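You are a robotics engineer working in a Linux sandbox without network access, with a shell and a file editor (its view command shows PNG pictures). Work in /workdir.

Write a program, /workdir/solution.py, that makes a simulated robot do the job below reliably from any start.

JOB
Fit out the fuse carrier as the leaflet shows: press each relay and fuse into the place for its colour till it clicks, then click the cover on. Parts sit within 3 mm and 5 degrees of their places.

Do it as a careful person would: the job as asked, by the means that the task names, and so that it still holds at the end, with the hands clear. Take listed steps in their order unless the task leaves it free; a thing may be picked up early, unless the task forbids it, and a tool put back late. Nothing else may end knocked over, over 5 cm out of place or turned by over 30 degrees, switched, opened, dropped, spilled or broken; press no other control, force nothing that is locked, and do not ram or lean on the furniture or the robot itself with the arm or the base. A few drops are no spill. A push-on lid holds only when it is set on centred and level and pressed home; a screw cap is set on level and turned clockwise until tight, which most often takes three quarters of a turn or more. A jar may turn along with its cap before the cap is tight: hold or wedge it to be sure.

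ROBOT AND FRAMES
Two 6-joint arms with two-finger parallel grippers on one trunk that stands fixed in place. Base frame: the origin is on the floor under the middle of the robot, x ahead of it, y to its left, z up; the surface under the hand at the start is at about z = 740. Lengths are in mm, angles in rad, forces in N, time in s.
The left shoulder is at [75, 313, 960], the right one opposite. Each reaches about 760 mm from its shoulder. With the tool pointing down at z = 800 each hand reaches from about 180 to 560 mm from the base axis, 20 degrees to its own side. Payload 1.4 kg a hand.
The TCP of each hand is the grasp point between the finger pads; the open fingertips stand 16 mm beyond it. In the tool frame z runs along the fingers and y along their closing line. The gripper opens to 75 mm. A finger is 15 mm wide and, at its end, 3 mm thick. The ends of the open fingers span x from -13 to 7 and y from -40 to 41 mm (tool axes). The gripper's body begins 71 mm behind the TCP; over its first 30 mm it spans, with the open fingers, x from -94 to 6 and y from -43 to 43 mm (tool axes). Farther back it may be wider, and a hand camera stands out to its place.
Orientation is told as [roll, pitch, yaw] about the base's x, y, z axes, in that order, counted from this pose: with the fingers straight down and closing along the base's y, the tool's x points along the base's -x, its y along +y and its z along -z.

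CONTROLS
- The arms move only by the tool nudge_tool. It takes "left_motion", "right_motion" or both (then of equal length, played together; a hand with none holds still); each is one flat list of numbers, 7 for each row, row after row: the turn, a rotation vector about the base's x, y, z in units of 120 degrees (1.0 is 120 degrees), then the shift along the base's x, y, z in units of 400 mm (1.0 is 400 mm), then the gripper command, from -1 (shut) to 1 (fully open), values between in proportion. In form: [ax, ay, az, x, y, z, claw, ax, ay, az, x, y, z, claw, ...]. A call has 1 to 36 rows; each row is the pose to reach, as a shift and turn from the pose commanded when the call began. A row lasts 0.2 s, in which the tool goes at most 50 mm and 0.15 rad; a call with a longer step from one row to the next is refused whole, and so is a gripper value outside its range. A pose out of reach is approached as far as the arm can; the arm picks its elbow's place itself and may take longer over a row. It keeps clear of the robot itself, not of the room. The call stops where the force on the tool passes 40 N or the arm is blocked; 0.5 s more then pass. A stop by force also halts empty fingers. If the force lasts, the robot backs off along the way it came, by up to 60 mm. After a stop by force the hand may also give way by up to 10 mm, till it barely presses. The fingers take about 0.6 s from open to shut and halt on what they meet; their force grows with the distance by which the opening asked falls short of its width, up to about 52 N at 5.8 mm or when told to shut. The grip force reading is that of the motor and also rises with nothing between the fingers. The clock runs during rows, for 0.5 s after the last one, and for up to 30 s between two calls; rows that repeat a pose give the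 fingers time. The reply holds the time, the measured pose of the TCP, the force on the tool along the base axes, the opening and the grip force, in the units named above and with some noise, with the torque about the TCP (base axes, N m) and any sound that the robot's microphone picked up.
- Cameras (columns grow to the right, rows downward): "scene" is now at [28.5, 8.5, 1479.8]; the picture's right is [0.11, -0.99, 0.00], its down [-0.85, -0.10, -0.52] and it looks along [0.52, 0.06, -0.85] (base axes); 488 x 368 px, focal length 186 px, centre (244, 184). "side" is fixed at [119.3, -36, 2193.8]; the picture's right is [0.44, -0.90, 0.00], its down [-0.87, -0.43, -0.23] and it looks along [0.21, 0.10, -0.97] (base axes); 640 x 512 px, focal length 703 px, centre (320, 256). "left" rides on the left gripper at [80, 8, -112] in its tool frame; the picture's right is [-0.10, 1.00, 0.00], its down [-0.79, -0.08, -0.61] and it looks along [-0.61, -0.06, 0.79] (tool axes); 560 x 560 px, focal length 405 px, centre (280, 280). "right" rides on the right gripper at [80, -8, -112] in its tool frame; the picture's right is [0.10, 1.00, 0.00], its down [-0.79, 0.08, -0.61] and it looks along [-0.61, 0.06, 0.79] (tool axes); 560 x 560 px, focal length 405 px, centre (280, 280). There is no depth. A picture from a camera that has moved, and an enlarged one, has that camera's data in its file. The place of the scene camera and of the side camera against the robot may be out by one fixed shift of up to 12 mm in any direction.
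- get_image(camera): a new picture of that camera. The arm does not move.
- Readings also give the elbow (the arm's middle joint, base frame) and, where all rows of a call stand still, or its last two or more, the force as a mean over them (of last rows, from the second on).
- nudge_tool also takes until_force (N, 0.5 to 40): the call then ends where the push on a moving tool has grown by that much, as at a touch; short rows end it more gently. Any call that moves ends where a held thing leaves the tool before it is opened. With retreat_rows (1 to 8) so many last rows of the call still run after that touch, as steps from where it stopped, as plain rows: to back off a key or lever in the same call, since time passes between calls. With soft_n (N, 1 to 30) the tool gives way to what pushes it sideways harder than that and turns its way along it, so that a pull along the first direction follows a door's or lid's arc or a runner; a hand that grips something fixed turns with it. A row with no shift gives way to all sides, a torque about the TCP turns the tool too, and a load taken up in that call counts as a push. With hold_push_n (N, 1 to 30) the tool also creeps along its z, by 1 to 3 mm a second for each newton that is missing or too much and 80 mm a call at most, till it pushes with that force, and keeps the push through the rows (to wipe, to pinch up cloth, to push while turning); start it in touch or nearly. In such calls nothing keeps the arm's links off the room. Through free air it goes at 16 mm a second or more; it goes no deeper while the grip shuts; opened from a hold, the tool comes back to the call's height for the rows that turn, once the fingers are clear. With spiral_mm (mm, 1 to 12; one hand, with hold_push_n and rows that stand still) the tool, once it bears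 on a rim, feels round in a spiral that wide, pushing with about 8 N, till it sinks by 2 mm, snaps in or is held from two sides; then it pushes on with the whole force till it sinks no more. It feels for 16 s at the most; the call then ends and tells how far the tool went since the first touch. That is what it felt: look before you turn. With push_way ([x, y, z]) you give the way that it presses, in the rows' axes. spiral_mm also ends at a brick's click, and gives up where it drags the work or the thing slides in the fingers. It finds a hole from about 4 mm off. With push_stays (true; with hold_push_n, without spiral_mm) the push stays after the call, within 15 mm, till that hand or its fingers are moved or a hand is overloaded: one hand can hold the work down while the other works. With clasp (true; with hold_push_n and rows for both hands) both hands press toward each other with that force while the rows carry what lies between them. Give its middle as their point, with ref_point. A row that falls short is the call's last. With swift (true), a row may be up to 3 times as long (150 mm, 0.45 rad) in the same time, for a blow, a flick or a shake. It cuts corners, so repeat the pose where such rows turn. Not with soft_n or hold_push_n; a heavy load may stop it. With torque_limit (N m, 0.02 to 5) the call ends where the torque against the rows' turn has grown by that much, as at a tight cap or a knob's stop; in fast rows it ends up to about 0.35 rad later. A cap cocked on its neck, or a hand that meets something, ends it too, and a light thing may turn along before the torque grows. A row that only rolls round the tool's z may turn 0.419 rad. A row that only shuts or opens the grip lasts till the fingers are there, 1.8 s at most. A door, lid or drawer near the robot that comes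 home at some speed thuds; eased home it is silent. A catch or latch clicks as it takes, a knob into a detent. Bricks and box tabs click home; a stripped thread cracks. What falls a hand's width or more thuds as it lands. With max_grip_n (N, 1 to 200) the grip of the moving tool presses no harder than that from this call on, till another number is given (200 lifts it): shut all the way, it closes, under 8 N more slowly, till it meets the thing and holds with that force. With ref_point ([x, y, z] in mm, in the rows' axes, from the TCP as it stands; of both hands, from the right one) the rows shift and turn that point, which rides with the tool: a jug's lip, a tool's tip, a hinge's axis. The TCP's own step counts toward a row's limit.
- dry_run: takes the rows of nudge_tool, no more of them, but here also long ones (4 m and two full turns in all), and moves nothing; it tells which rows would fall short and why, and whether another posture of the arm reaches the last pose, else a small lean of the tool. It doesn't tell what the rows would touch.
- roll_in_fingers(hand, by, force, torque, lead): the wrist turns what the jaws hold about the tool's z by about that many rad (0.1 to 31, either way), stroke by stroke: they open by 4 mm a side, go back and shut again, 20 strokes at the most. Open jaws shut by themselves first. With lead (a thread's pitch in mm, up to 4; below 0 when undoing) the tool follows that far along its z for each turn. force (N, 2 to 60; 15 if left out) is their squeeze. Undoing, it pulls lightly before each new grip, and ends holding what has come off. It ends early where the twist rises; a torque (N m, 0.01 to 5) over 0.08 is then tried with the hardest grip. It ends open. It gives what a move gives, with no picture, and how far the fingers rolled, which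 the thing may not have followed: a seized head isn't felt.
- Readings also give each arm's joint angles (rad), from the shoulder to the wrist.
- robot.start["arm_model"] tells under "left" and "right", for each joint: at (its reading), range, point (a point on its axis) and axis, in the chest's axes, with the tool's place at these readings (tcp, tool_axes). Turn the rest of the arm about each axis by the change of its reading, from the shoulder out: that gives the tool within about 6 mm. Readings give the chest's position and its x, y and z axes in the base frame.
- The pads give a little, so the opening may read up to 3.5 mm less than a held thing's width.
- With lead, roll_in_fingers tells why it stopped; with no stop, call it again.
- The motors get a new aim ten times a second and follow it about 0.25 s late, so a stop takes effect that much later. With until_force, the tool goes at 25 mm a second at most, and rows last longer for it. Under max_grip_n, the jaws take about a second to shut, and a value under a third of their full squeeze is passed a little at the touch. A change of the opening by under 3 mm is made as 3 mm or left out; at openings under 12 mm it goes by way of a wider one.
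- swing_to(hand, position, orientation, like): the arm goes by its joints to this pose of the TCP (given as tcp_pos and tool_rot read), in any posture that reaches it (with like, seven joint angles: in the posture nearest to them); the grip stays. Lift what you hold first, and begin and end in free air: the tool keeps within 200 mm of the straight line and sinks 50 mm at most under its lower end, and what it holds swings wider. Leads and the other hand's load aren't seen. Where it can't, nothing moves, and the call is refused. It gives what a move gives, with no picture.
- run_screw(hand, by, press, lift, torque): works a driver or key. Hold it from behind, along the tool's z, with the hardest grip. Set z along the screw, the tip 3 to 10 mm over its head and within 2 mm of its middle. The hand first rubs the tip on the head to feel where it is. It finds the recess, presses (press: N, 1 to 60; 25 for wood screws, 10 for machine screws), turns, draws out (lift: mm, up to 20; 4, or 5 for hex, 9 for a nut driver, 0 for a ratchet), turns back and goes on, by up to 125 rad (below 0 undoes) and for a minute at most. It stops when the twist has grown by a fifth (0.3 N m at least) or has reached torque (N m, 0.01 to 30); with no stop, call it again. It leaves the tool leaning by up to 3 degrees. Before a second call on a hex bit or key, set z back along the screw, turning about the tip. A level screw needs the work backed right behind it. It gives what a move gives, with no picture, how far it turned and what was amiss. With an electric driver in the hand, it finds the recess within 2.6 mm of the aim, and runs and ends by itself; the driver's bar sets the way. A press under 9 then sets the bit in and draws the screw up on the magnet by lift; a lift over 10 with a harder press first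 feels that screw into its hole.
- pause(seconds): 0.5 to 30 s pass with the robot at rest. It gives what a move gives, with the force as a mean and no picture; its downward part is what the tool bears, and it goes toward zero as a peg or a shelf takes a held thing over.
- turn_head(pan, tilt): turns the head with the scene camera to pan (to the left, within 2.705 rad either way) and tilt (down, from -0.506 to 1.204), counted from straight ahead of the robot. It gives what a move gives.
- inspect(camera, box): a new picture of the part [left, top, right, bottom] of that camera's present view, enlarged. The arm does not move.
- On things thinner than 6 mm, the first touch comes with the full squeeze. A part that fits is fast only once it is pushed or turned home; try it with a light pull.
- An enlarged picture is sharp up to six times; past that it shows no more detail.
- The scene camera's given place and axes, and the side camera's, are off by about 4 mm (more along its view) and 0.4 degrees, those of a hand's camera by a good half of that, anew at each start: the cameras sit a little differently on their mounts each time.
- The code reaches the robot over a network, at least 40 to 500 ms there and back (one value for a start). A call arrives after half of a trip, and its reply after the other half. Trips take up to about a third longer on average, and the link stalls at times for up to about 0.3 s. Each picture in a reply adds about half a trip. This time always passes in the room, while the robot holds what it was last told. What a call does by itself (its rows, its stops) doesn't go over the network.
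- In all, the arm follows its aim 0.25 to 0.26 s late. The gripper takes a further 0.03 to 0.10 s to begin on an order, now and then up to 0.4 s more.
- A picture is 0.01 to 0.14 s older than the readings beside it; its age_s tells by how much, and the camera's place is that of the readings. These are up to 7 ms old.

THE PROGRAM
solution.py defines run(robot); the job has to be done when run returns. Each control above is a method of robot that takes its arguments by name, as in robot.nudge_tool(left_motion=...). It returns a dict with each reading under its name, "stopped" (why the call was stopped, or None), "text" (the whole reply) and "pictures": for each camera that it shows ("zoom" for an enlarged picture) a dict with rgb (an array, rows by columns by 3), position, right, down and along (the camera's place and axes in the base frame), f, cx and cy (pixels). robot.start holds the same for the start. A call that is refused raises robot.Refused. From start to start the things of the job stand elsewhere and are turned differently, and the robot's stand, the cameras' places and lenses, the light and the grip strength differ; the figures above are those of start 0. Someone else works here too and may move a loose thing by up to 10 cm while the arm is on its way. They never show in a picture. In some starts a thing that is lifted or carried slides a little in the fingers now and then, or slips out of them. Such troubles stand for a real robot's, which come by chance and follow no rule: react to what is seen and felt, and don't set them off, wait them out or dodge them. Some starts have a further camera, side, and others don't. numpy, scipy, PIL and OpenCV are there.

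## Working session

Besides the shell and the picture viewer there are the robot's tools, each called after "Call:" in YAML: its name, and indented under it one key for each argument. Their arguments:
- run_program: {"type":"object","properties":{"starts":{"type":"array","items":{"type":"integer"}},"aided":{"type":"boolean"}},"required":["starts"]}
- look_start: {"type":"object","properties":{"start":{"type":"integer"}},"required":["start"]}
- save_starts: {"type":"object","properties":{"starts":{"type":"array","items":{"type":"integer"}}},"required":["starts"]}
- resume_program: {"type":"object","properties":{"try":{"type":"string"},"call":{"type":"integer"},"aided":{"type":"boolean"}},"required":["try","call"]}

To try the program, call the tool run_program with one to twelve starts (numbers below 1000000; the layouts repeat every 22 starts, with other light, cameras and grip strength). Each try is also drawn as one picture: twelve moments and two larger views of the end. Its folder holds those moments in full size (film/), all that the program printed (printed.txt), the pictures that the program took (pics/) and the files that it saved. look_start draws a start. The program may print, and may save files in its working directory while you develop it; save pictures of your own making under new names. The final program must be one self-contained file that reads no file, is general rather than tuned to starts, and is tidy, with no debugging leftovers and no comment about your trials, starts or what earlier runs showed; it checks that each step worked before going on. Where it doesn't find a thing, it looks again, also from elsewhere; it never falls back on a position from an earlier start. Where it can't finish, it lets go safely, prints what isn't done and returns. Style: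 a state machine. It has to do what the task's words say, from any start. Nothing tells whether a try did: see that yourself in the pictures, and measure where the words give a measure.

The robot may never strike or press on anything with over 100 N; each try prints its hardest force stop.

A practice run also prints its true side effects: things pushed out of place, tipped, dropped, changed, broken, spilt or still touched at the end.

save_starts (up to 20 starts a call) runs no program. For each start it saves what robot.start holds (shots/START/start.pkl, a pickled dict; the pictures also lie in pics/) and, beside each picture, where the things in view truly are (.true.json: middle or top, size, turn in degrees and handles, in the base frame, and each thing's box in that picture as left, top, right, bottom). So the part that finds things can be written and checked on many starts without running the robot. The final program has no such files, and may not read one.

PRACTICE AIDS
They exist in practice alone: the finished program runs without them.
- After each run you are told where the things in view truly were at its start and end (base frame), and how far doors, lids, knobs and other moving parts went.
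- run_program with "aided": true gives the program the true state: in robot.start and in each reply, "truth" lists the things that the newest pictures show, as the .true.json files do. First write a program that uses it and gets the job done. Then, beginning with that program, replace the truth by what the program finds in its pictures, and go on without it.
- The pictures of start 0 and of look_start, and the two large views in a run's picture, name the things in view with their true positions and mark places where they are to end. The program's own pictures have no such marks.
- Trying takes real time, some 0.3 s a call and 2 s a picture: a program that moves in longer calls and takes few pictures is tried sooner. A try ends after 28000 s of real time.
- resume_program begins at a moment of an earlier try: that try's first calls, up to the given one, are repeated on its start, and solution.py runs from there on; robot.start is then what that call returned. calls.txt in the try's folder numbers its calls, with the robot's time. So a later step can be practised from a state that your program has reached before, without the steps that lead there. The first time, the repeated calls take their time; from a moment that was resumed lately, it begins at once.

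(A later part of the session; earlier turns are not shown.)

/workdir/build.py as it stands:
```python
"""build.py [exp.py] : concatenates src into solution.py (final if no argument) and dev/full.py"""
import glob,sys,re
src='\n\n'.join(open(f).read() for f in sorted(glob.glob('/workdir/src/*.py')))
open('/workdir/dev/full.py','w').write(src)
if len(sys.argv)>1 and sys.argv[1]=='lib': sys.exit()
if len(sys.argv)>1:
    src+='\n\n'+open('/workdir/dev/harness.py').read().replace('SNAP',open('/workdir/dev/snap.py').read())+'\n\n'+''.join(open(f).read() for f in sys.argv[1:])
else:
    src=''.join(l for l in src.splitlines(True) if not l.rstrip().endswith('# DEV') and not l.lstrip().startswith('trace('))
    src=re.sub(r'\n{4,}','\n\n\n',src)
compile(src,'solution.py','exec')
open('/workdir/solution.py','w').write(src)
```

```bash
cd /workdir && cat src/j_scene.py
```

```text
# ---------------------------------------------------------------- the scene

TABLE_HEIGHT = 740.0   # roughly; the carrier gives the exact height
COVER_SEAT = -8.0
CARRIER_SOLIDS = [Solid.around(np.vstack([corners((-124.7, 124.7), (-57.2, 57.2), 0),
                                          corners((-130, 130), (-63, 63), (-9, -CARRIER_HEIGHT))])),
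                  Solid.block(153.5, 70, -CARRIER_HEIGHT, 4 - CARRIER_HEIGHT)]
BOLTS = [Solid.block(6, 6, 4, 10).at(shift(spot)) for spot in corners((-143, 143), (-52, 52), -CARRIER_HEIGHT)]
TRUNK = [Solid.around(corners((-150, 150), (-400, 400), (860, 902))), Solid.around(corners((-90, 90), (-90, 90), (900, 1600)))]
NEAR_TRUNK = [solid.grown(22) for solid in TRUNK]
WORK_AREA = corners((150, 900), (-760, 760), TABLE_HEIGHT)


@dataclass(eq=False)
class Thing:
    shape: Shape
    colour: str
    frame: np.ndarray
    support: float = 1.0
    setbacks: int = 0

    @property
    def middle(self):
        return place(self.frame, self.shape.middle)

    def solids(self):
        return [LEAFLET_STAND.at(self.frame)] if self.shape is LEAFLET else self.shape.solids(self.frame)

    def top_spots(self):
        """Where a fingertip can bear on it from above, first over its middle."""
        column = self.middle + np.outer(np.arange(0, 25, 0.25), EZ)
        spots = column[self.solids()[0].distance(column) < 0.01][-1:]
        if self.shape is COVER:
            spots = np.vstack([spots, place(self.frame, corners((-100, 100), 0, COVER.low[2]))])
        return spots


@dataclass(eq=False)
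class Socket:
    """A place on the carrier, with the part that the leaflet asks for and its step there."""
    name: str
    shape: Shape
    colour: str
    seat: np.ndarray
    step: int
    filled: bool = False    # a part stands in it
    clicked: bool = False
    home: bool = False      # and that part has been seen to sit right
    doubted: bool = False   # it may have come unlatched since
    looks: int = 0
    landings: int = 0
    presses: int = 0
    dead_ends: list = field(default_factory=list)   # the arms and grips with which its part had to be laid down

    def depth(self, frame):
        """How far all of the part's blades, or its whole rim, are in at a pose in the carrier's frame."""
        points = self.shape.corners
        return -place(frame, points[points[:, 2] < points[:, 2].min() + 0.1])[:, 2].max()

    def holds(self, frame):
        """Whether a pose in the carrier's frame is that of a part that is home."""
        miss = offset_between(self.seat, frame)
        return self.depth(frame) > self.depth(self.seat) - 2 and length(miss[:2]) < 2 and length(miss[3:]) < 4 * DEG


class Scene:
    """Where everything is, as last seen."""

    def __init__(self, carrier):
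        self.carrier = carrier
        self.things = []     # all that lies loose
        self.sockets = []
        self.dismissed = []  # patches of colour that turned out to be no part
        self.refuted = []    # things that a close look didn't bear out
        self.overview = None

    @property
    def table(self):
        return self.carrier[2, 3] - CARRIER_HEIGHT

    def all_of(self, shape, colour=None):
        return [thing for thing in self.things if thing.shape is shape and colour in (None, thing.colour)]

    def due(self, socket):
        return all(other.home for other in self.sockets if other.step < socket.step)

    def wants(self, shape, colour):
        return any((s.shape, s.colour, s.filled) == (shape, colour, False) for s in self.sockets)

    def seated(self, colour=None):
        return [s.shape.body.at(self.carrier @ s.seat) for s in self.sockets if s.filled and colour in (None, s.colour)]

    def carrier_moved(self, carrier):
        """Calibration has found the carrier's true pose; all that was seen beside it goes along."""
        for thing in self.things:
            thing.frame = carrier @ inverse(self.carrier) @ thing.frame
        self.carrier = carrier

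    def forget(self, thing):
        self.things.remove(thing)
        self.refuted.append(thing)
        self.dismissed.clear()

    def solids(self, but=None):
        """All that stands on the table, but for one thing or the part in one socket."""
        out = [solid.at(self.carrier) for solid in CARRIER_SOLIDS + BOLTS]
        for socket in self.sockets:
            if socket.filled and socket is not but:
                out += socket.shape.solids(self.carrier @ socket.seat)[:2]
        for thing in self.things:
            if thing is not but:
                out += thing.solids()
        return out

    def obstacles(self, but=None):
        return self.solids(but) + NEAR_TRUNK + [Solid.block(3000, 3000, self.table - 300, self.table)]

    def tops(self):
        """The bodies on whose flat tops a part can come to lie."""
        return ([solid.at(self.carrier) for solid in CARRIER_SOLIDS]
                + [thing.solids()[-1] for thing in self.things if thing.shape in RACKS + [COVER]])

    def level_under(self, point):
        levels = [top.corners[:, 2].max() for top in self.tops()]
        return max([self.table] + [level for level, top in zip(levels, self.tops())
                                   if top.distance(np.r_[point[:2], level - 1]) < 0])

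    def by_carrier(self, thing):
        """Whether a relay or fuse lies on the carrier or close behind it."""
        spots = vectors(thing.middle[0] - np.array([0, 55]), thing.middle[1], self.table + 20)
        return thing.shape in RESTS and self.tops()[0].distance(spots).min() < 0

    def at_hand(self, point):
        """Whether a point lies in the work area, and near enough to the carrier to belong to this job."""
        inside = abs(point - WORK_AREA.mean(0)) < np.ptp(WORK_AREA, axis=0) / 2 + 60 * EX
        return inside[:2].all() and abs(place(inverse(self.carrier), point)[0]) < 620

    def bare(self, points, view=None):
        """Whether a view, or else the head's last one, shows bare table under each point."""
        view = view or self.overview
        pixels = view.pixels(points * (1, 1, 0) + EZ * self.table)
        colours = sample(view.rgb, pixels[..., None, :] + corners((-2, 0, 2), (-2, 0, 2), 0)[:, :2]).mean(-2)
        return view.shows(pixels) & (likeness(colours.reshape(1, -1, 3), "table").reshape(points.shape[:-1]) > 0.5)

    def on_table(self, view, spot, blockers):
        """Whether a spot is mostly surrounded by table and by the things known to be on it."""
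        ring = spot + place(turn(2, np.arange(16) * np.pi / 8), 48 * EX)
        ring = ring[view.shows(view.pixels(ring)) & ~hidden_by(blockers, ring, view.eye, 0)]
        return len(ring) > 4 and (self.bare(ring, view) | hidden_by(self.solids(), ring, view.eye, 5)).mean() > 0.55

    def settled(self, shape, frame, view):
        """A seen pose made level if it nearly is, and put onto what bears it; from afar, along the line of sight."""
        middle = place(frame, shape.middle)
        up = frame[:3, :3] @ np.round(frame[2, :3])
        if up[2] > np.cos(4 * DEG) * length(up):
            frame = shift(middle) @ from_twist(np.r_[0, 0, 0, np.cross(up, EZ)]) @ shift(-middle) @ frame
        levels = [self.table, self.level_under(middle) if shape in RESTS else self.table]
        rise = min((level - place(frame, shape.corners)[:, 2].min() for level in levels), key=abs)
        way = view.eye - middle if view.camera == "scene" else EZ
        return shift(way * np.clip(rise, -5, 5) / way[2]) @ frame

    def without_seated(self, view, colour):
        """A view with the seated parts of a colour blanked out, so that they aren't taken for loose ones."""
        bodies = self.seated(colour)
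        if colour not in HUES or not bodies:
            return view
        coloured = (likeness(blur(view.rgb, 1), colour) > 0.3) * view.outline([body.grown(12) for body in bodies])
        labels = cv2.connectedComponents(coloured)[1]
        blank = coloured * np.isin(labels, labels[view.outline(bodies) > 0])
        return replace(view, free=1 - cv2.dilate(blank, np.ones((5, 5))))

    def print_shown(self, view, blockers, but=None):
        """For each point of the carrier's print: whether it shows, and whether nothing known keeps it from showing."""
        points, blockers = place(self.carrier, PRINT_POINTS), self.solids(but)[len(CARRIER_SOLIDS):] + blockers
        due = view.shows(view.pixels(points)) & ~hidden_by(blockers, points, view.eye, 2)
        return find_print(view, self.carrier, 1.5)[0], due

    def vetted(self, view, shape, colour, fit, blockers, but):
        """A part on the carrier hides the print. That alone tells a black one from the carrier."""
        behind = hidden_by([shape.body.at(fit.frame)], place(self.carrier, PRINT_POINTS), view.eye, -2)
        if shape not in RESTS or not behind.any():
            return fit
        shown, due = self.print_shown(view, blockers, but)
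        if (due & behind).sum() < 5:
            return fit
        hides = 1 - shown[due & behind].mean()
        return replace(fit, score=fit.score - 50 * (hides < 0.5), fill=hides if colour == "black" else min(hides, fit.fill))

    def maskers(self, colour, level, but):
        """The bodies that may hide a thing on this level or, if it has no bright colour, be taken for it."""
        return [solid for solid in self.solids(but) if colour not in HUES or solid.corners[:, 2].max() > level + 3]

    def identify(self, view, pixel, shapes, colour, blockers, but=None):
        """Which of these shapes fits best at a pixel, and its fit."""
        fits = []
        for shape in shapes:
            levels, leaning = {self.table}, False
            spot = view.on_level(pixel, self.table + shape.middle[2])
            if shape in RESTS:
                levels = {top.corners[:, 2].max() for top in self.tops()} | levels
                levels = [z for z in levels if self.level_under(view.on_level(pixel, z + 8)) == z] or [self.table]
                spot = view.on_level(pixel, min(levels) + 8)
                leaning = clearance(self.solids(but), spot - 4 * EZ) < shape.radius
            for level in levels:
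                patch = Patch(view, spot, 1.3 * shape.radius + 16, colour, self.maskers(colour, level, but) + blockers)
                fit = patch.search(shape, lying_poses(shape, view, pixel, level, leaning), self.looseness(shape))
                if shape not in RESTS:
                    fit = patch.refine(shape, fit.frame, self.looseness(shape), 0.08 * shape.radius)
                fit.score -= 0.3 * (level - self.table)   # things lie behind others more often than on them
                fits.append((shape, self.vetted(view, shape, colour, fit, blockers, but)))
        return max(fits, key=lambda pair: pair[1].score)

    @staticmethod
    def looseness(shape):
        tilt = 0.06 if shape in RESTS else 0.003
        return spread_of((0.2 * shape.radius, 0.2 * shape.radius, 1.5), (tilt, tilt, 0.3))

    def refit(self, view, thing, blockers):
        """Look for a known thing near where it was."""
        shape = thing.shape
        others = self.maskers(thing.colour, place(thing.frame, shape.corners)[:, 2].min(), thing)
        patch = Patch(view, thing.middle, 1.3 * shape.radius + 16, thing.colour, others + blockers)
        fit = patch.refine(shape, thing.frame, self.looseness(shape), 3 + 0.02 * shape.radius)
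        return self.vetted(view, shape, thing.colour, fit, blockers, thing)

    def update(self, view, blockers):
        """Follow the known things in a wide view, drop those that have gone, and find the others."""
        for thing in list(self.things):
            if view.shows(view.pixels(thing.middle)):
                fit = self.refit(view, thing, blockers)
                if fit.shown > 0.35 and (fit.support < 0.3 or fit.fill < 0.35):
                    trace("gone", thing.shape.name, thing.colour, thing.middle, fit.support, fit.fill, fit.shown)
                    self.things.remove(thing)
                    self.dismissed.clear()
                elif fit.shown > 0.7 and length(place(fit.frame, thing.shape.middle) - thing.middle) > 4:
                    thing.frame = self.settled(thing.shape, fit.frame, view)
        self.discover(view, blockers)

    def rediscover(self, view, colour, blockers):
        """Make out anew the loose parts of one colour in a hand's view, and any others that aren't known."""
        self.things = [thing for thing in self.things if thing.colour != colour or not view.shows(view.pixels(thing.middle))
                       or hidden_by(blockers + self.solids(thing), thing.middle, view.eye, 0)]
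        self.dismissed.clear()
        self.discover(view, blockers)

    def examine(self, view, thing, blockers):
        """The fit of a known thing in a close view, however it lies there now; None if it has gone."""
        view = self.without_seated(view, thing.colour)
        fit = self.refit(view, thing, blockers)
        shown = fit.shown
        if fit.support < 0.7 or shown < 0.7:
            _, other = self.identify(view, view.pixels(thing.middle), [thing.shape], thing.colour, blockers, thing)
            fit = other if other.score > fit.score + 3 and (other.fill > 0.5 or other.score > 20) else fit
        trace("  examined", fit.score, fit.support, fit.fill, fit.shown)
        if fit.support > 0.4 and fit.support + fit.fill > 0.75 and fit.shown > 0.2:
            return fit
        if shown < 0.35:
            raise Setback("the thing is hidden from here")
        return None

    def discover(self, view, blockers):
        """Find the things in a view that aren't known yet."""
        smooth = blur(view.rgb, 1)
        for shape, colour, least, most in ((LEAFLET, "paper", 2e4, 9e5), (RACKS[0], "wood", 3e3, 4e4),
                                           (RACKS[1], "wood", 2e3, 4e4), (COVER, "dark", 400, 3000)):
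            if not self.all_of(shape):
                for pixel in self.unexplained(view, smooth, colour, least, most, blockers)[:8]:
                    if self.adopt(view, pixel, [shape], colour, blockers):
                        break
        for colour in BRIGHT_COLOURS:
            rest = self.without_seated(view, colour)
            shapes = [shape for shape in RESTS if self.wants(shape, colour)] or list(RESTS)
            for pixel in self.unexplained(rest, smooth, colour, 60, 3500, blockers):
                self.adopt(rest, pixel, shapes, colour, blockers)
        for pixel in self.unexplained(view, smooth, "dark", 150, 3500, blockers) + self.print_gap(view, blockers):
            self.adopt(view, pixel, [RELAY], "black", blockers)

    def print_gap(self, view, blockers):
        """The pixel, if there is one, where something unknown hides the carrier's print from the head's camera."""
        spots = corners(np.arange(-120, 121, 4), np.arange(-56, 65, 4), 0)
        shown, due = self.print_shown(view, blockers)
        missing = (cdist(spots, PRINT_POINTS) < 16) @ (due * np.where(shown, -0.5, 1))
        return [view.pixels(place(self.carrier, spots[missing.argmax()]))] * int(view.camera == "scene" and missing.max() >= 4)

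    def unexplained(self, view, smooth, colour, least, most, blockers):
        """Pixels in the work area with a patch of a colour that no known thing accounts for."""
        if colour in BRIGHT_COLOURS:
            known = self.seated(colour) + [t.solids()[0] for t in self.things if t.colour == colour or t.shape is LEAFLET]
        else:
            known = self.solids()
        mask = (likeness(smooth, colour) > 0.5) & (view.outline([s.grown(2) for s in known] + blockers) == 0)
        mask &= view.free is None or view.free > 0
        side = max(2, round({"paper": 6, "dark": 5}.get(colour, 2) * view.scale(self.carrier[:3, 3])))
        mask = cv2.morphologyEx(mask.astype(np.uint8), cv2.MORPH_OPEN, np.ones((min(side, 15),) * 2))
        if colour == "paper":
            mask = cv2.morphologyEx(mask, cv2.MORPH_CLOSE, np.ones((min(3 * side, 45),) * 2))
        level = self.table + (LEAFLET.middle[2] if colour == "paper" else 10)
        return [pixel for pixel in blobs(view, mask, least, most, EZ * level) if self.at_hand(view.on_level(pixel, level))]

    def adopt(self, view, pixel, shapes, colour, blockers):
        """Take what lies at a pixel into the scene if it has one of these shapes."""
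        ray = view.on_level(pixel, self.table)
        if any(kind == (shapes, colour) and length(ray - spot) < 5 for kind, spot in self.dismissed):
            return False
        if shapes[0] in RESTS and not self.on_table(view, view.on_level(pixel, self.table + 8), blockers):
            return False
        shape, fit = self.identify(view, pixel, shapes, colour, blockers)
        thing = Thing(shape, colour, self.settled(shape, fit.frame, view), fit.support)
        ruled_out = [t.solids()[0] for t in self.refuted if view.camera == "scene" and (t.shape, t.colour) == (shape, colour)]
        mistaken = next((t for t in self.things if t.colour == colour and t.shape in RESTS and view.camera != "scene"
                         and length(t.middle - thing.middle) < 30), None)
        good = (fit.support > 0.48 and fit.fill > (0.2 if fit.score > 150 else 0.5) and fit.shown > 0.2
                and fit.score > 30 * fit.shown and clearance(self.solids(mistaken) + ruled_out, thing.middle) > -2.5
                and not hidden_by(blockers, thing.middle, view.eye, 0))
        trace("  found" if good else "  no", shape.name, colour, thing.middle, fit.score, fit.support, fit.fill, fit.shown)
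        if good:
            self.things = [t for t in self.things if t is not mistaken] + [thing]
        else:
            self.dismissed.append(((shapes, colour), ray))
        return good
```

```bash
cd /workdir && sed -n 298,396p src/l_job.py; cat dev/inject.py; cat dev/s; cat dev/off.py
```

```text
        trace("calibrated", calibration.carrier[:3, 3], [(a.errors[0] / DEG, a.errors[3, :3]) for a in rig.arms])
        self.calibration = calibration  # DEV
        scene.carrier_moved(calibration.carrier)
        self.align_head()
        self.calibrated = True
        return State.READ_LEAFLET

    def read_leaflet(self):
        scene = self.scene
        for leaflet in scene.all_of(LEAFLET):
            view = self.rig.look("scene", place(leaflet.frame @ PLAN_ON_LEAFLET, 1.5 * PLAN.corners))
            if colours := read_plan(view, leaflet.frame):
                scene.sockets = [Socket(f"K{k + 1}", RELAY, colours[k], shift(spot), 0) for k, spot in enumerate(RELAY_PLACES)]
                scene.sockets += [Socket(f"F{k + 1}", FUSE, colours[len(RELAY_PLACES) + k], shift(spot), 1 + k // 4)
                                  for k, spot in enumerate(FUSE_PLACES)]
                scene.sockets.append(Socket("cover", COVER, "dark", shift(COVER_SEAT * EZ), 3))
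                scene.things = [t for t in scene.things if t.shape not in RESTS or scene.wants(t.shape, t.colour)]
                return State.CHOOSE
        self.turn_head()
        self.align_head()
        self.survey()
        raise Setback("the leaflet can't be read")

    def choose(self):
        """Take the next place in the leaflet's order, and the thing for it that is easiest to get.

        A part that lies on the carrier or close behind it is fetched first, as seated ones would hem it in.
        """
        scene = self.scene
        if self.rig.popped:
            self.rig.popped = False
            for socket in scene.sockets[-1:] if scene.sockets[-1].filled else scene.sockets:
                socket.home, socket.doubted, socket.presses = False, socket.filled, 0
        undone = sorted((s for s in scene.sockets if not s.home), key=lambda s: (s.step, self.effort[s] // PATIENCE))
        if not undone:
            return State.FINISH
        self.survey()
        for socket in sorted(undone, key=lambda s: s.shape is RELAY):
            for thing in scene.all_of(socket.shape, socket.colour):
                if scene.by_carrier(thing) and not socket.filled and self.effort[socket] < PATIENCE:
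                    self.socket, self.thing = socket, thing
                    return State.APPROACH
        self.socket = socket = undone[0]
        if socket.filled:
            return State.CHECK
        things = scene.all_of(socket.shape, socket.colour)
        if not things:
            return State.SEARCH
        steps = self.planner.steps_to_go(socket)
        self.thing = min(things, key=lambda t: min(self.planner.pick(t, steps)[1], 9) + t.setbacks - 4 * t.support)
        return State.APPROACH

    def search(self):
        """Look with the hands' cameras where the head can't see."""
        scene, socket = self.scene, self.socket
        spots = list(place(scene.carrier, [(-90, 85, -35), (90, 85, -35), (0, 0, 0), (-170, 0, -35), (170, 0, -35)]))
        spots += [thing.middle + 40 * EX for thing in scene.things if thing.shape in RACKS + [COVER]]
        spots += list(corners((220, 420, 620), (-550, -200, 200, 550), scene.table))
        for spot in np.roll(spots, -socket.looks, 0):
            socket.looks += 1
            arm = min(self.rig.arms, key=lambda a: length(spot - a.base))
            self.park(self.rig.other(arm))
            joints = self.planner.vantage(arm, spot, (240, 380), lambda _, sights: -4 * sights[:, 2])
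            if joints is not None:
                self.travel(arm, joints)
                scene.rediscover(self.rig.look(arm.name), socket.colour, self.blockers(arm.name))
                if things := scene.all_of(socket.shape, socket.colour):
                    self.thing = things[0]
                    return State.APPROACH
        raise Setback(f"no {socket.colour} {socket.shape.name} is to be seen")

    def approach(self):
        """Bring a hand up to the thing and look at it from there, till plan and sight agree."""
        thing, scene, planner = self.thing, self.scene, self.planner
        steps = planner.steps_to_go(self.socket)
        for leeway in (7, 11, 15, 19):
            reach = planner.pick(thing, steps)[0]
            if reach is None or thing.setbacks >= 3:
                reach = planner.drag(thing, steps) or reach
            if reach is None:
                scene.forget(thing)
                raise Setback("the thing is out of reach")
            self.reach = reach
            arm, tool = reach.arm, thing.frame @ reach.grip
            trace("  reach", arm.name, thing.colour, thing.middle, reach.opening, Grips(thing.shape, reach.grip[None]).angle / DEG)
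            self.park(self.rig.other(arm))
            arm.opening = reach.opening
            self.travel(arm, planner.lookout(arm, tool, thing))
            view = self.look_at(arm.name, thing.shape, thing.frame, 22)
            fit = scene.examine(view, thing, self.blockers(arm.name))
            if fit is None:
                scene.forget(thing)
                scene.discover(self.rig.look(arm.name), self.blockers(arm.name))
                raise Setback("the thing isn't where it was")
            self.seen = min(fit.frame @ HALF_TURNS, key=lambda frame: length(offset_between(thing.frame, frame)[3:]))
            change = offset_between(tool, self.seen @ reach.grip)
            trace("  seen", fit.support, fit.fill, fit.shown, change / [1, 1, 1, DEG, DEG, DEG], place(self.seen, thing.shape.corners)[:, 2].min() - scene.table)
            thing.frame = scene.settled(thing.shape, self.seen, view)
            near = length(change[:3]) < leeway and length(change[3:]) < (5 + leeway / 2) * DEG
MOST_EFFORT = 130
_set_in, _dropped = Job.set_in, set()
def _dropping(self):
    rng = np.random.default_rng(int(abs(self.scene.carrier[1, 3]) * 100) + len(_dropped))
    if self.socket.name not in _dropped and self.socket.shape is not COVER:
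        _dropped.add(self.socket.name)
        if rng.random() < (0.7 if self.socket.colour == 'black' else 0.35):
            arm = self.holder
            self.park(self.rig.other(arm))
            tool = self.scene.carrier @ self.reach.frame @ inverse(arm.hold)
            self.travel(arm, arm.joints_for(shift(np.r_[rng.normal(0, 12, 2), rng.uniform(45, 70)]) @ tool))
            self.rig.set_opening(arm, arm.spread + 8); self.rig.set_opening(arm, 0.0)
            raise Setback('INJECTED')
    return _set_in(self)
Job.set_in = _dropping
#!/bin/bash
/workdir/dev/sm "$@" | sed -E 's/ [A-Z][0-9]@[0-9]+:(aD)*ag(Pag)?H?s\.{1,2}pc//g; s/stopped in row [0-9]+ \((left|right) hand\): //g; s/<stopped in row>//g'
import sys,pickle,glob,time; sys.path.insert(0,'/workdir/dev')
import full
from full import *
from mont import mont
np.set_printoptions(precision=2,suppress=True,linewidth=200)
def verbose(on=True): full.trace=(lambda *a: print(*a) if a[0]!='view' else None) if on else (lambda *a:None)
def lv(run,n):
    d=pickle.load(open(f'/workdir/runs/{run}/views/{n:04d}.pkl','rb'))
    v=View(d['camera'],cv2.imdecode(d['rgb'],1)[...,::-1].copy(),d['focal'],d['centre'],d['frame'],None if d['free'] is None else cv2.imdecode(d['free'],0))
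    for k in d:
        if k not in ('rgb','free'): setattr(v,k,d[k])
    v.rgb=v.rgb.astype(np.float32)*d.get('gain',1)
    return v
def nv(run): return len(glob.glob(f'/workdir/runs/{run}/views/*.pkl'))
def bgr(v,g=.7): return (255*np.clip(v.rgb[...,::-1]/255.,0,1)**g).astype(np.uint8)
def dots(im,uv,c=(0,0,255),r=1):
    for u in np.reshape(uv,(-1,2)):
        if abs(u).max()<5000: cv2.circle(im,tuple(int(round(x*16)) for x in u),int(r*16),c,-1,cv2.LINE_AA,4)
    return im
def label(im,t): cv2.putText(im,str(t),(4,18),0,.6,(255,0,255),2); return im
D6=np.array([1,1,1,DEG,DEG,DEG])
def wire(v,shape,frame,radius=None,size=240,text=''):
    radius=radius or shape.radius*1.4; c=place(frame,shape.middle); k=size/2/(radius*v.scale(c)); o=v.pixels(c)*k-size/2
    im=cv2.warpAffine(bgr(v),np.column_stack([np.eye(2)*k,-o]),(size,size),flags=cv2.INTER_CUBIC)
    return label(dots(im,v.pixels(place(frame,shape.points[shape.edges_seen(v,frame)>0]))*k-o,(255,0,255),.6),text)
exec(open('/workdir/dev/snap.py').read())
def lj(run,call):
    f=sorted(glob.glob(f'/workdir/runs/{run}/states/{call:04d}_*.pkl' if isinstance(call,int) else f'/workdir/runs/{run}/states/{call}.pkl'))[0]
    return load_job(f,None,vars(full))
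def moves(run):
    f=open(f'/workdir/runs/{run}/moves.pkl','rb'); out=[]
    while True:
        try: out.append(pickle.load(f))
        except EOFError: return out
```

```bash
cd /workdir && cat src/h_robot.py
```

```text
# --------------------------------------------------------------- the robot

FULL_OPENING = 75.0
ROW_SHIFT, ROW_TURN, MOST_ROWS = 45.0, 0.135, 36
ROW_UNITS = np.array([400.0] * 3 + [120 * DEG] * 3)
# Prior spread of what is calibrated: joint offsets, sag, play, the camera's seat and the arm's stand.
ARM_PRIOR = np.array([[0.02, 0.02, 0.02, 0.05, 0.06, 0.06],
                      [1e-5, 0.01, 0.01, 0.01, 0.005, 1e-5],
                      [0.002, 0.001, 0.001, 0.002, 0.003, 0.003],
                      [2.0, 2.0, 5.0, 0.004, 0.004, 0.004],
                      [4.0, 4.0, 2.0, 0.008, 0.008, 1e-5]])
# How far each joint rests short of its aim, without and with its load: always, and against the way that it went.
DROOP = np.array([[0.0, 2.3, -3.4, 0.5, 0.0, 0.0], [0.0, -4.0, 2.5, -2.8, -3.0, 0.0]]) / 1000
FRICTION = np.array([[3.3, 6.1, 3.1, 5.0, 3.6, 4.8], [0.0, 8.5, 3.3, 2.8, 8.4, 0.0]]) / 1000
WEIGHTS = {FUSE: 0.05, RELAY: 0.2, COVER: 1.5}   # N


def camera_pose(picture):
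    axes = np.column_stack([picture["right"], picture["down"], picture["along"]])
    return pose(Rotation.from_matrix(axes).as_matrix(), picture["position"])


class Arm:
    """One arm's latest readings, and what calibration says about its true pose."""

    def __init__(self, name, start):
        self.name = name
        chest = pose(np.transpose(start["chest axes"]), start["chest position"])
        axis, shoulder = place(chest, start["arm_model"][name]["point"][:2])
        self.base = np.array([axis[0], axis[1], shoulder[2]])
        self.drawn_stand = shift(self.base)
        self.errors = np.zeros_like(ARM_PRIOR)
        self.drift = np.zeros(6)   # the way that each joint last went, from -1 to 1
        self.joints = None
        self.read(start)
        self.aim = self.joints     # where the motors are told to go
        self.troubles = []         # postures in which a step has failed
        self.opening = self.width
        self.drawn_mount = inverse(forward(self.drawn_stand, self.joints)) @ camera_pose(start["pictures"][name])
        self.hand = Hand(self.drawn_mount)
        self.part = None           # what the hand holds
        self.hold = None           # and its pose in the tool frame

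    def read(self, reply):
        turned = pose(Rotation.from_euler("xyz", reply[self.name + "_tool_rot"]).as_matrix())
        self.note_pose(shift(reply[self.name + "_tcp_pos"]) @ turned @ POINTING_DOWN)
        self.width, self.posture = reply[self.name + "_width"], reply[self.name + "_joint angles"]
        self.force = np.array(reply[self.name + "_contact_force"])  # DEV
        self.torque = np.array(reply[self.name + "_ft_torque"]) * 1000  # DEV

    def note_pose(self, reading):
        joints = solve_joints(self.drawn_stand, reading)
        if self.joints is not None:
            self.drift = np.clip(self.drift + (joints - self.joints) / 0.002, -1, 1)
        self.joints = joints

    def misreading(self, joints, drift=0.0):
        return self.errors[0] + self.errors[1] * gravity_load(self.drawn_stand, joints) + self.errors[2] * drift

    def frames_at(self, joints, drift=0.0):
        return link_frames(self.stand, joints + self.misreading(joints, drift))

    def tool_at(self, joints, drift=0.0):
        return self.frames_at(joints, drift)[-1]

    def joints_for(self, tool):
        """The readings at which the tool truly has this pose."""
        joints = solve_joints(self.stand, tool)
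        return joints - self.misreading(joints - self.errors[0])

    @property
    def tool(self):
        return self.tool_at(self.joints, self.drift)

    def solids(self, joints=None, loaded=False):
        """The bulk of the hand, of the arm's links and, if asked for, of what it holds."""
        frames = self.frames_at(self.joints if joints is None else joints, self.drift)
        load = self.part.shape.solids(frames[-1] @ self.hold) if loaded and self.part else []
        return self.hand.solids(self.spread, frames[-1]) + [link.at(f) for link, f in zip(LINKS, frames[1:])] + load

    @property
    def spread(self):
        """How far apart the pads are; on a held thing the opening reads less than that."""
        if self.part is None:
            return self.width
        return (self.part.shape.high - self.part.shape.low)[np.abs(self.hold[1, :3]).argmax()]

    def lag(self, joints, way):
        """How far the joints stay short of their aims in each of these postures."""
        load = gravity_load(self.drawn_stand, joints)
        lag = DROOP[0] + DROOP[1] * load + (FRICTION[0] + FRICTION[1] * abs(load)) * way
        if self.part:
            middles = place(self.tool_at(joints) @ self.hold, self.part.shape.corners.mean(0))
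            lag -= [self.strain(posture, middle, WEIGHTS[self.part.shape]) for posture, middle in zip(joints, middles)]
        return lag

    def awkwardness(self, joints):
        """A cost for postures near those that failed and near the joints' ends; infinite beyond the ends."""
        room = np.minimum(joints - JOINT_LOW, JOINT_HIGH - joints)
        cost = np.exp(-np.maximum(room, 0) / (0.1, 0.1, 0.3, 0.1, 0.1, 0.1)).sum(-1)
        cost += sum(0.7 * np.exp(-(length(joints - trouble) / 0.4) ** 2) for trouble in self.troubles)
        return np.where(room.min(-1) > 0.015, cost, np.inf)

    def strain(self, joints, point, force):
        """How far the soft joints must be aimed past a posture to push straight down at a point."""
        return -force * jacobian(self.stand, joints + self.misreading(joints), point)[2] / STIFFNESS

    @property
    def mount(self):
        return self.drawn_mount @ from_twist(self.errors[3])

    @property
    def stand(self):
        return self.drawn_stand @ from_twist(self.errors[4])


class Rig:
    """The robot's controls, in terms of joint paths and calibrated pictures."""

    def __init__(self, robot):
        self.robot = robot
        self.arms = [Arm(name, robot.start) for name in ("left", "right")]
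        self.lenses = dict(robot.start["pictures"])
        self.balance = {camera: np.ones(3) for camera in self.lenses}
        self.head_error = np.eye(4)
        self.reply = robot.start
        self.clicks = 0
        self.popped = False   # a seated part has been heard to come unlatched

    def other(self, arm):
        return self.arms[arm is self.arms[0]]

    def call(self, control, **arguments):
        try:
            reply = getattr(self.robot, control)(**arguments)
        except self.robot.Refused as refusal:
            raise Setback(f"{control} was refused: {refusal}") from refusal
        if "left_tcp_pos" in reply:
            self.reply = reply
            for arm in self.arms:
                arm.read(reply)
        self.clicks += any(sound in reply["text"] for sound in ("click", "snap"))
        self.popped |= "pop" in reply["text"].partition("heard")[2]
        return reply

    # Pictures

    def lens(self, camera, frame=None):
        """A camera's whole field of view, as it stands or at a given pose, without a new picture."""
        picture = self.lenses[camera]
        if frame is None:
            arm = next((a for a in self.arms if a.name == camera), None)
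            frame = arm.tool @ arm.mount if arm else camera_pose(picture) @ self.head_error
        return View(camera, picture["rgb"], picture["f"], np.array([picture["cx"], picture["cy"]]) - 0.5, frame)

    def picture(self, camera, box=None):
        """A new picture of a camera's view, or of a box in it, with its colour cast taken out."""
        if box is None:
            picture = self.call("get_image", camera=camera)["pictures"][camera]
        else:
            picture = self.call("inspect", camera=camera, box=[round(v) for v in box])["pictures"]["zoom"]
        view = View(camera, np.float32(picture["rgb"] * self.balance[camera]), picture["f"],
                    np.array([picture["cx"], picture["cy"]]) - 0.5, camera_pose(picture) @ self.head_error)
        for arm in self.arms:
            if arm.name == camera:
                arm.note_pose(camera_pose(picture) @ inverse(arm.drawn_mount))
                view.frame = arm.tool @ arm.mount
        return view

    def look(self, camera, points=None):
        """A new picture, enlarged as far as still shows the given points, and exposed for the table."""
        box = None
        if points is not None:
            lens = self.lens(camera)
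            pixels = np.clip(lens.pixels(points), 0, lens.size)
            size = lens.size * np.clip((np.ptp(pixels, axis=0) / lens.size).max(), 1 / 6, 1)
            corner = np.round(np.clip((pixels.min(0) + pixels.max(0) - size) / 2, 0, lens.size - np.ceil(size)))
            box = np.r_[corner, corner + size]
        view = self.picture(camera, box)
        small = cv2.resize(view.rgb, None, fx=0.2, fy=0.2, interpolation=cv2.INTER_AREA)
        table = small[likeness(small, "table") > 0.5, 1]
        if len(table) > 0.04 * small.size:
            view.rgb *= np.clip(TABLE_COLOUR[1] / np.percentile(table, 60), 0.7, 1.4)
        trace("view", view, self)
        return view

    def panorama(self, points, zoom=5):
        """One sharp head picture of all these points, put together from enlarged ones."""
        wide = self.look("scene")
        pixels = np.clip(wide.pixels(points), 0, wide.size - 1)
        tile = wide.size // zoom
        low = np.minimum(np.floor(pixels.min(0)), wide.size - tile)
        span = np.maximum(np.ceil(pixels.max(0)) - low, tile)
        size = tuple((span * zoom).astype(int))
        whole = View("scene", None, wide.focal * zoom, (wide.centre - low + 0.5) * zoom - 0.5, wide.frame)

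        def enlarged(view, image):
            factor = whole.focal / view.focal
            return cv2.warpAffine(image, np.column_stack([np.eye(2) * factor, whole.centre - view.centre * factor]), size)

        whole.rgb = enlarged(wide, wide.rgb)
        starts = [np.linspace(0, s - t, int(np.ceil((s - 2) / (t - 2)))) for s, t in zip(span, tile)]
        for corner in np.round(low + np.column_stack(grid(*starts))):
            view = self.picture("scene", np.r_[corner, corner + tile])
            inside = enlarged(view, np.ones(view.rgb.shape[:2], np.float32)) > 0.999
            sharp = enlarged(view, view.rgb)[inside]
            whole.rgb[inside] = sharp * whole.rgb[inside].mean(0, float) / sharp.mean(0, float)
        trace("view", whole, self)
        return whole

    def balance_on_table(self, views, level, blockers):
        """Set a camera's colour balance from the table in some of its pictures."""
        spots = corners(np.arange(250, 700, 12), np.arange(-450, 450, 12), level)
        colours = np.vstack([sample(blur(view.rgb, 1.5), view.pixels(spots))[
            view.shows(view.pixels(spots)) & ~hidden_by(blockers, spots, view.eye, 12)] for view in views])
        if len(colours) > 20:
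            lit = colours[colours.sum(1) >= np.percentile(colours.sum(1), 25)]
            self.balance[views[0].camera] *= TABLE_COLOUR / np.median(lit, axis=0)

    def turn_head(self, pan, tilt):
        self.call("turn_head", pan=float(pan), tilt=float(tilt))
        self.call("pause", seconds=0.5)
        self.lenses["scene"] = self.call("get_image", camera="scene")["pictures"]["scene"]

    # Motion

    def send(self, arm, aims, **options):
        """Aim the joints at each of these in turn; tells why the arm stopped, if it did."""
        rows, last = [], arm.aim
        for aim in np.clip(aims, JOINT_LOW - (0, 0, 0.08, 0.01, 0, 0.02), JOINT_HIGH + (0, 0, 0, 0.01, 0, 0.02)):
            for count in itertools.count(1):
                stretch = np.linspace(last, aim, count + 1)
                tools = forward(arm.drawn_stand, stretch)
                steps = offset_between(tools[:-1], tools[1:])
                if length(steps[:, :3]).max() < ROW_SHIFT and length(steps[:, 3:]).max() < ROW_TURN:
                    break
            rows.extend(stretch[1:])
            last = aim
        for first in range(0, len(rows), MOST_ROWS):
            batch = np.array(rows[first:first + MOST_ROWS])
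            offsets = offset_between(forward(arm.drawn_stand, arm.aim), forward(arm.drawn_stand, batch)) / ROW_UNITS
            claw = np.full(len(batch), np.clip(2 * arm.opening / FULL_OPENING - 1, -1, 1))
            motion = np.column_stack([offsets[:, 3:], offsets[:, :3], claw]).ravel().tolist()
            reply = self.call("nudge_tool", **{arm.name + "_motion": motion}, **options)
            arm.aim = batch[-1]
            if reply["stopped"] or f"{arm.name} hand out of reach" in reply["text"]:
                stopped = reply["stopped"] or "the arm can't go there"
                trace("  stopped", arm.name, stopped)
                arm.aim = arm.joints
                return stopped
        return None

    def follow(self, arm, path, strain=0.0):
        """Go along a joint path, leading each joint by its lag."""
        path = np.atleast_2d(path)
        steps = np.diff(np.vstack([arm.joints, path]), axis=0)
        ways = list(itertools.accumulate(steps / 0.004, lambda way, step: np.clip(way + step, -1, 1), initial=0))[1:]
        return self.send(arm, path + arm.lag(path, np.array(ways)) + strain)

    def glide(self, arm, tool, pace=8.0, force=0.0):
        """Move the tool in a straight line, `pace` mm a row, bearing down with a force, and ease it to rest."""
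        start = arm.tool_at(arm.joints)
        offset = offset_between(start, tool)
        span = max(length(offset[:3]), 150 * length(offset[3:]), 1.0)
        left = [0.0, 0.4]
        while left[-1] < span:
            left.append(left[-1] + min(left[-1] + 0.2, pace))
        tools = moved(start, (1 - np.array(left[-2::-1]) / span)[:, None] * offset)
        path = arm.joints_for(tools)
        strain = [arm.strain(joints, place(at, FINGERTIP), force) for joints, at in zip(path, tools)] if force else 0.0
        return self.follow(arm, path, strain)

    def push(self, arm, tool, point, force):
        """From a touch, push straight down through a point toward a pose of the tool, and ease off again."""
        rising = np.linspace(0, 1, min(int(force / 1.5) + 2, 16))
        shares = np.r_[rising[1:], 1, 1, rising[:0:-4], 0]
        path = np.tile(arm.joints_for(tool), (len(shares), 1))
        return self.follow(arm, path, np.outer(shares, arm.strain(arm.joints, point, force)))

    def anchor(self, arm):
        """In free air, tell the arm its aim outright, so that shifts count from a known pose again."""
        tool = forward(arm.drawn_stand, arm.aim)
        turned = Rotation.from_matrix((tool @ inverse(POINTING_DOWN))[:3, :3])
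        with contextlib.suppress(Setback):
            self.call("swing_to", hand=arm.name, position=tool[:3, 3].tolist(),
                      orientation=turned.as_euler("xyz").tolist(), like=list(arm.posture))

    def set_opening(self, arm, opening, **options):
        arm.opening = opening
        return self.send(arm, [arm.aim], **options)
```

```bash
cd /workdir && python build.py && wc -l solution.py && python build.py lib && ls runs | tail -8 && ls runs/033* | head -30; cat dev/x2.py; cat dev/lg; cat dev/tr.py; df -h /workdir | tail -1
```

```text
2560 solution.py
032_start27
032_start33
032_start5
032_start8
033_start22
033_start23
033_start24
033_start26
runs/033_start22:
calls.txt
film
film.png
log.txt
moves.pkl
pics
printed.txt
solution.py
states
views

runs/033_start23:
calls.txt
film
film.png
log.txt
moves.pkl
pics
printed.txt
solution.py
states
views

runs/033_start24:
calls.txt
film
film.png
log.txt
moves.pkl
from off import *
import os
np.set_printoptions(precision=1)
spots=corners(np.arange(-120,121,4),np.arange(-56,65,4),0); near=cdist(spots,PRINT_POINTS)<16
R=[]
for d in sorted(glob.glob('/workdir/runs/02[89]*')+glob.glob('/workdir/runs/03*')):
    run=os.path.basename(d); L=open(d+'/log.txt').read().split('\n'); out=[]
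    for i,l in enumerate(L):
      if ('STATE APPROACH' in l or 'STATE SEARCH' in l) and l.split()[5] in ('K1','K3','K4','F4','cover'):
        w=l.split(); v=lv(run,int(w[1][1:]))
        if v.camera!='scene': continue
        job=lj(run,f'{int(w[0][1:]):04d}_{w[4]}'); sc=job.scene
        hid=hidden_by(sc.solids()[2:],place(sc.carrier,PRINT_POINTS),v.eye,2)
        found=find_print(v,sc.carrier,1.5)[0]&~hid
        s=near@((~found&~hid)-0.5*found); out.append(s.max())
        if s.max()>=4 and run=='030_start31' and len(R)<2:
            R.append(1); verbose(); t=time.time(); px=v.pixels(place(sc.carrier,spots[s.argmax()])); print(v.on_level(px,792)); sc.adopt(v,px,[RELAY],'black',job.blockers('scene')); print(time.time()-t,to_twist(sc.things[-1].frame)); verbose(False)
    print(run[4:],*out)
#!/bin/bash
# lg RUN [from-call] [to-call]
awk -v a=${2:-0} -v b=${3:-999999} '{c=substr($1,2)+0} c>=a && c<=b' /workdir/runs/$1/log.txt | grep -v -E "  found|  no |  path|  carrier|  examined|stops so far" | cut -c1-220
"""tr.py RUN x y [r]: history of the truth near a spot"""
import sys,glob,pickle,numpy as np
run=sys.argv[1]; p=np.array([float(sys.argv[2]),float(sys.argv[3])]); r=float(sys.argv[4]) if len(sys.argv)>4 else 12; last=None
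for f in sorted(glob.glob(f'/workdir/runs/{run}/views/*.pkl')):
    d=pickle.load(open(f,'rb')); T=[(t['name'][-5:],t['centre'],t['yaw'],t.get('tilt')) for t in d['truth'] or [] if np.hypot(*(np.array(t['centre'][:2])-p))<r and t['name'] in ('blade fuse','relay','fuse cover')]
    if T and T!=last: print(f"c{d['call']} v{int(f[-8:-4])}",*[f"{n} {' '.join(str(int(x)) for x in c)} y{y:.0f} t{t}" for n,c,y,t in T]); last=T
/dev/vda        252G   11G   71G  14% /
```

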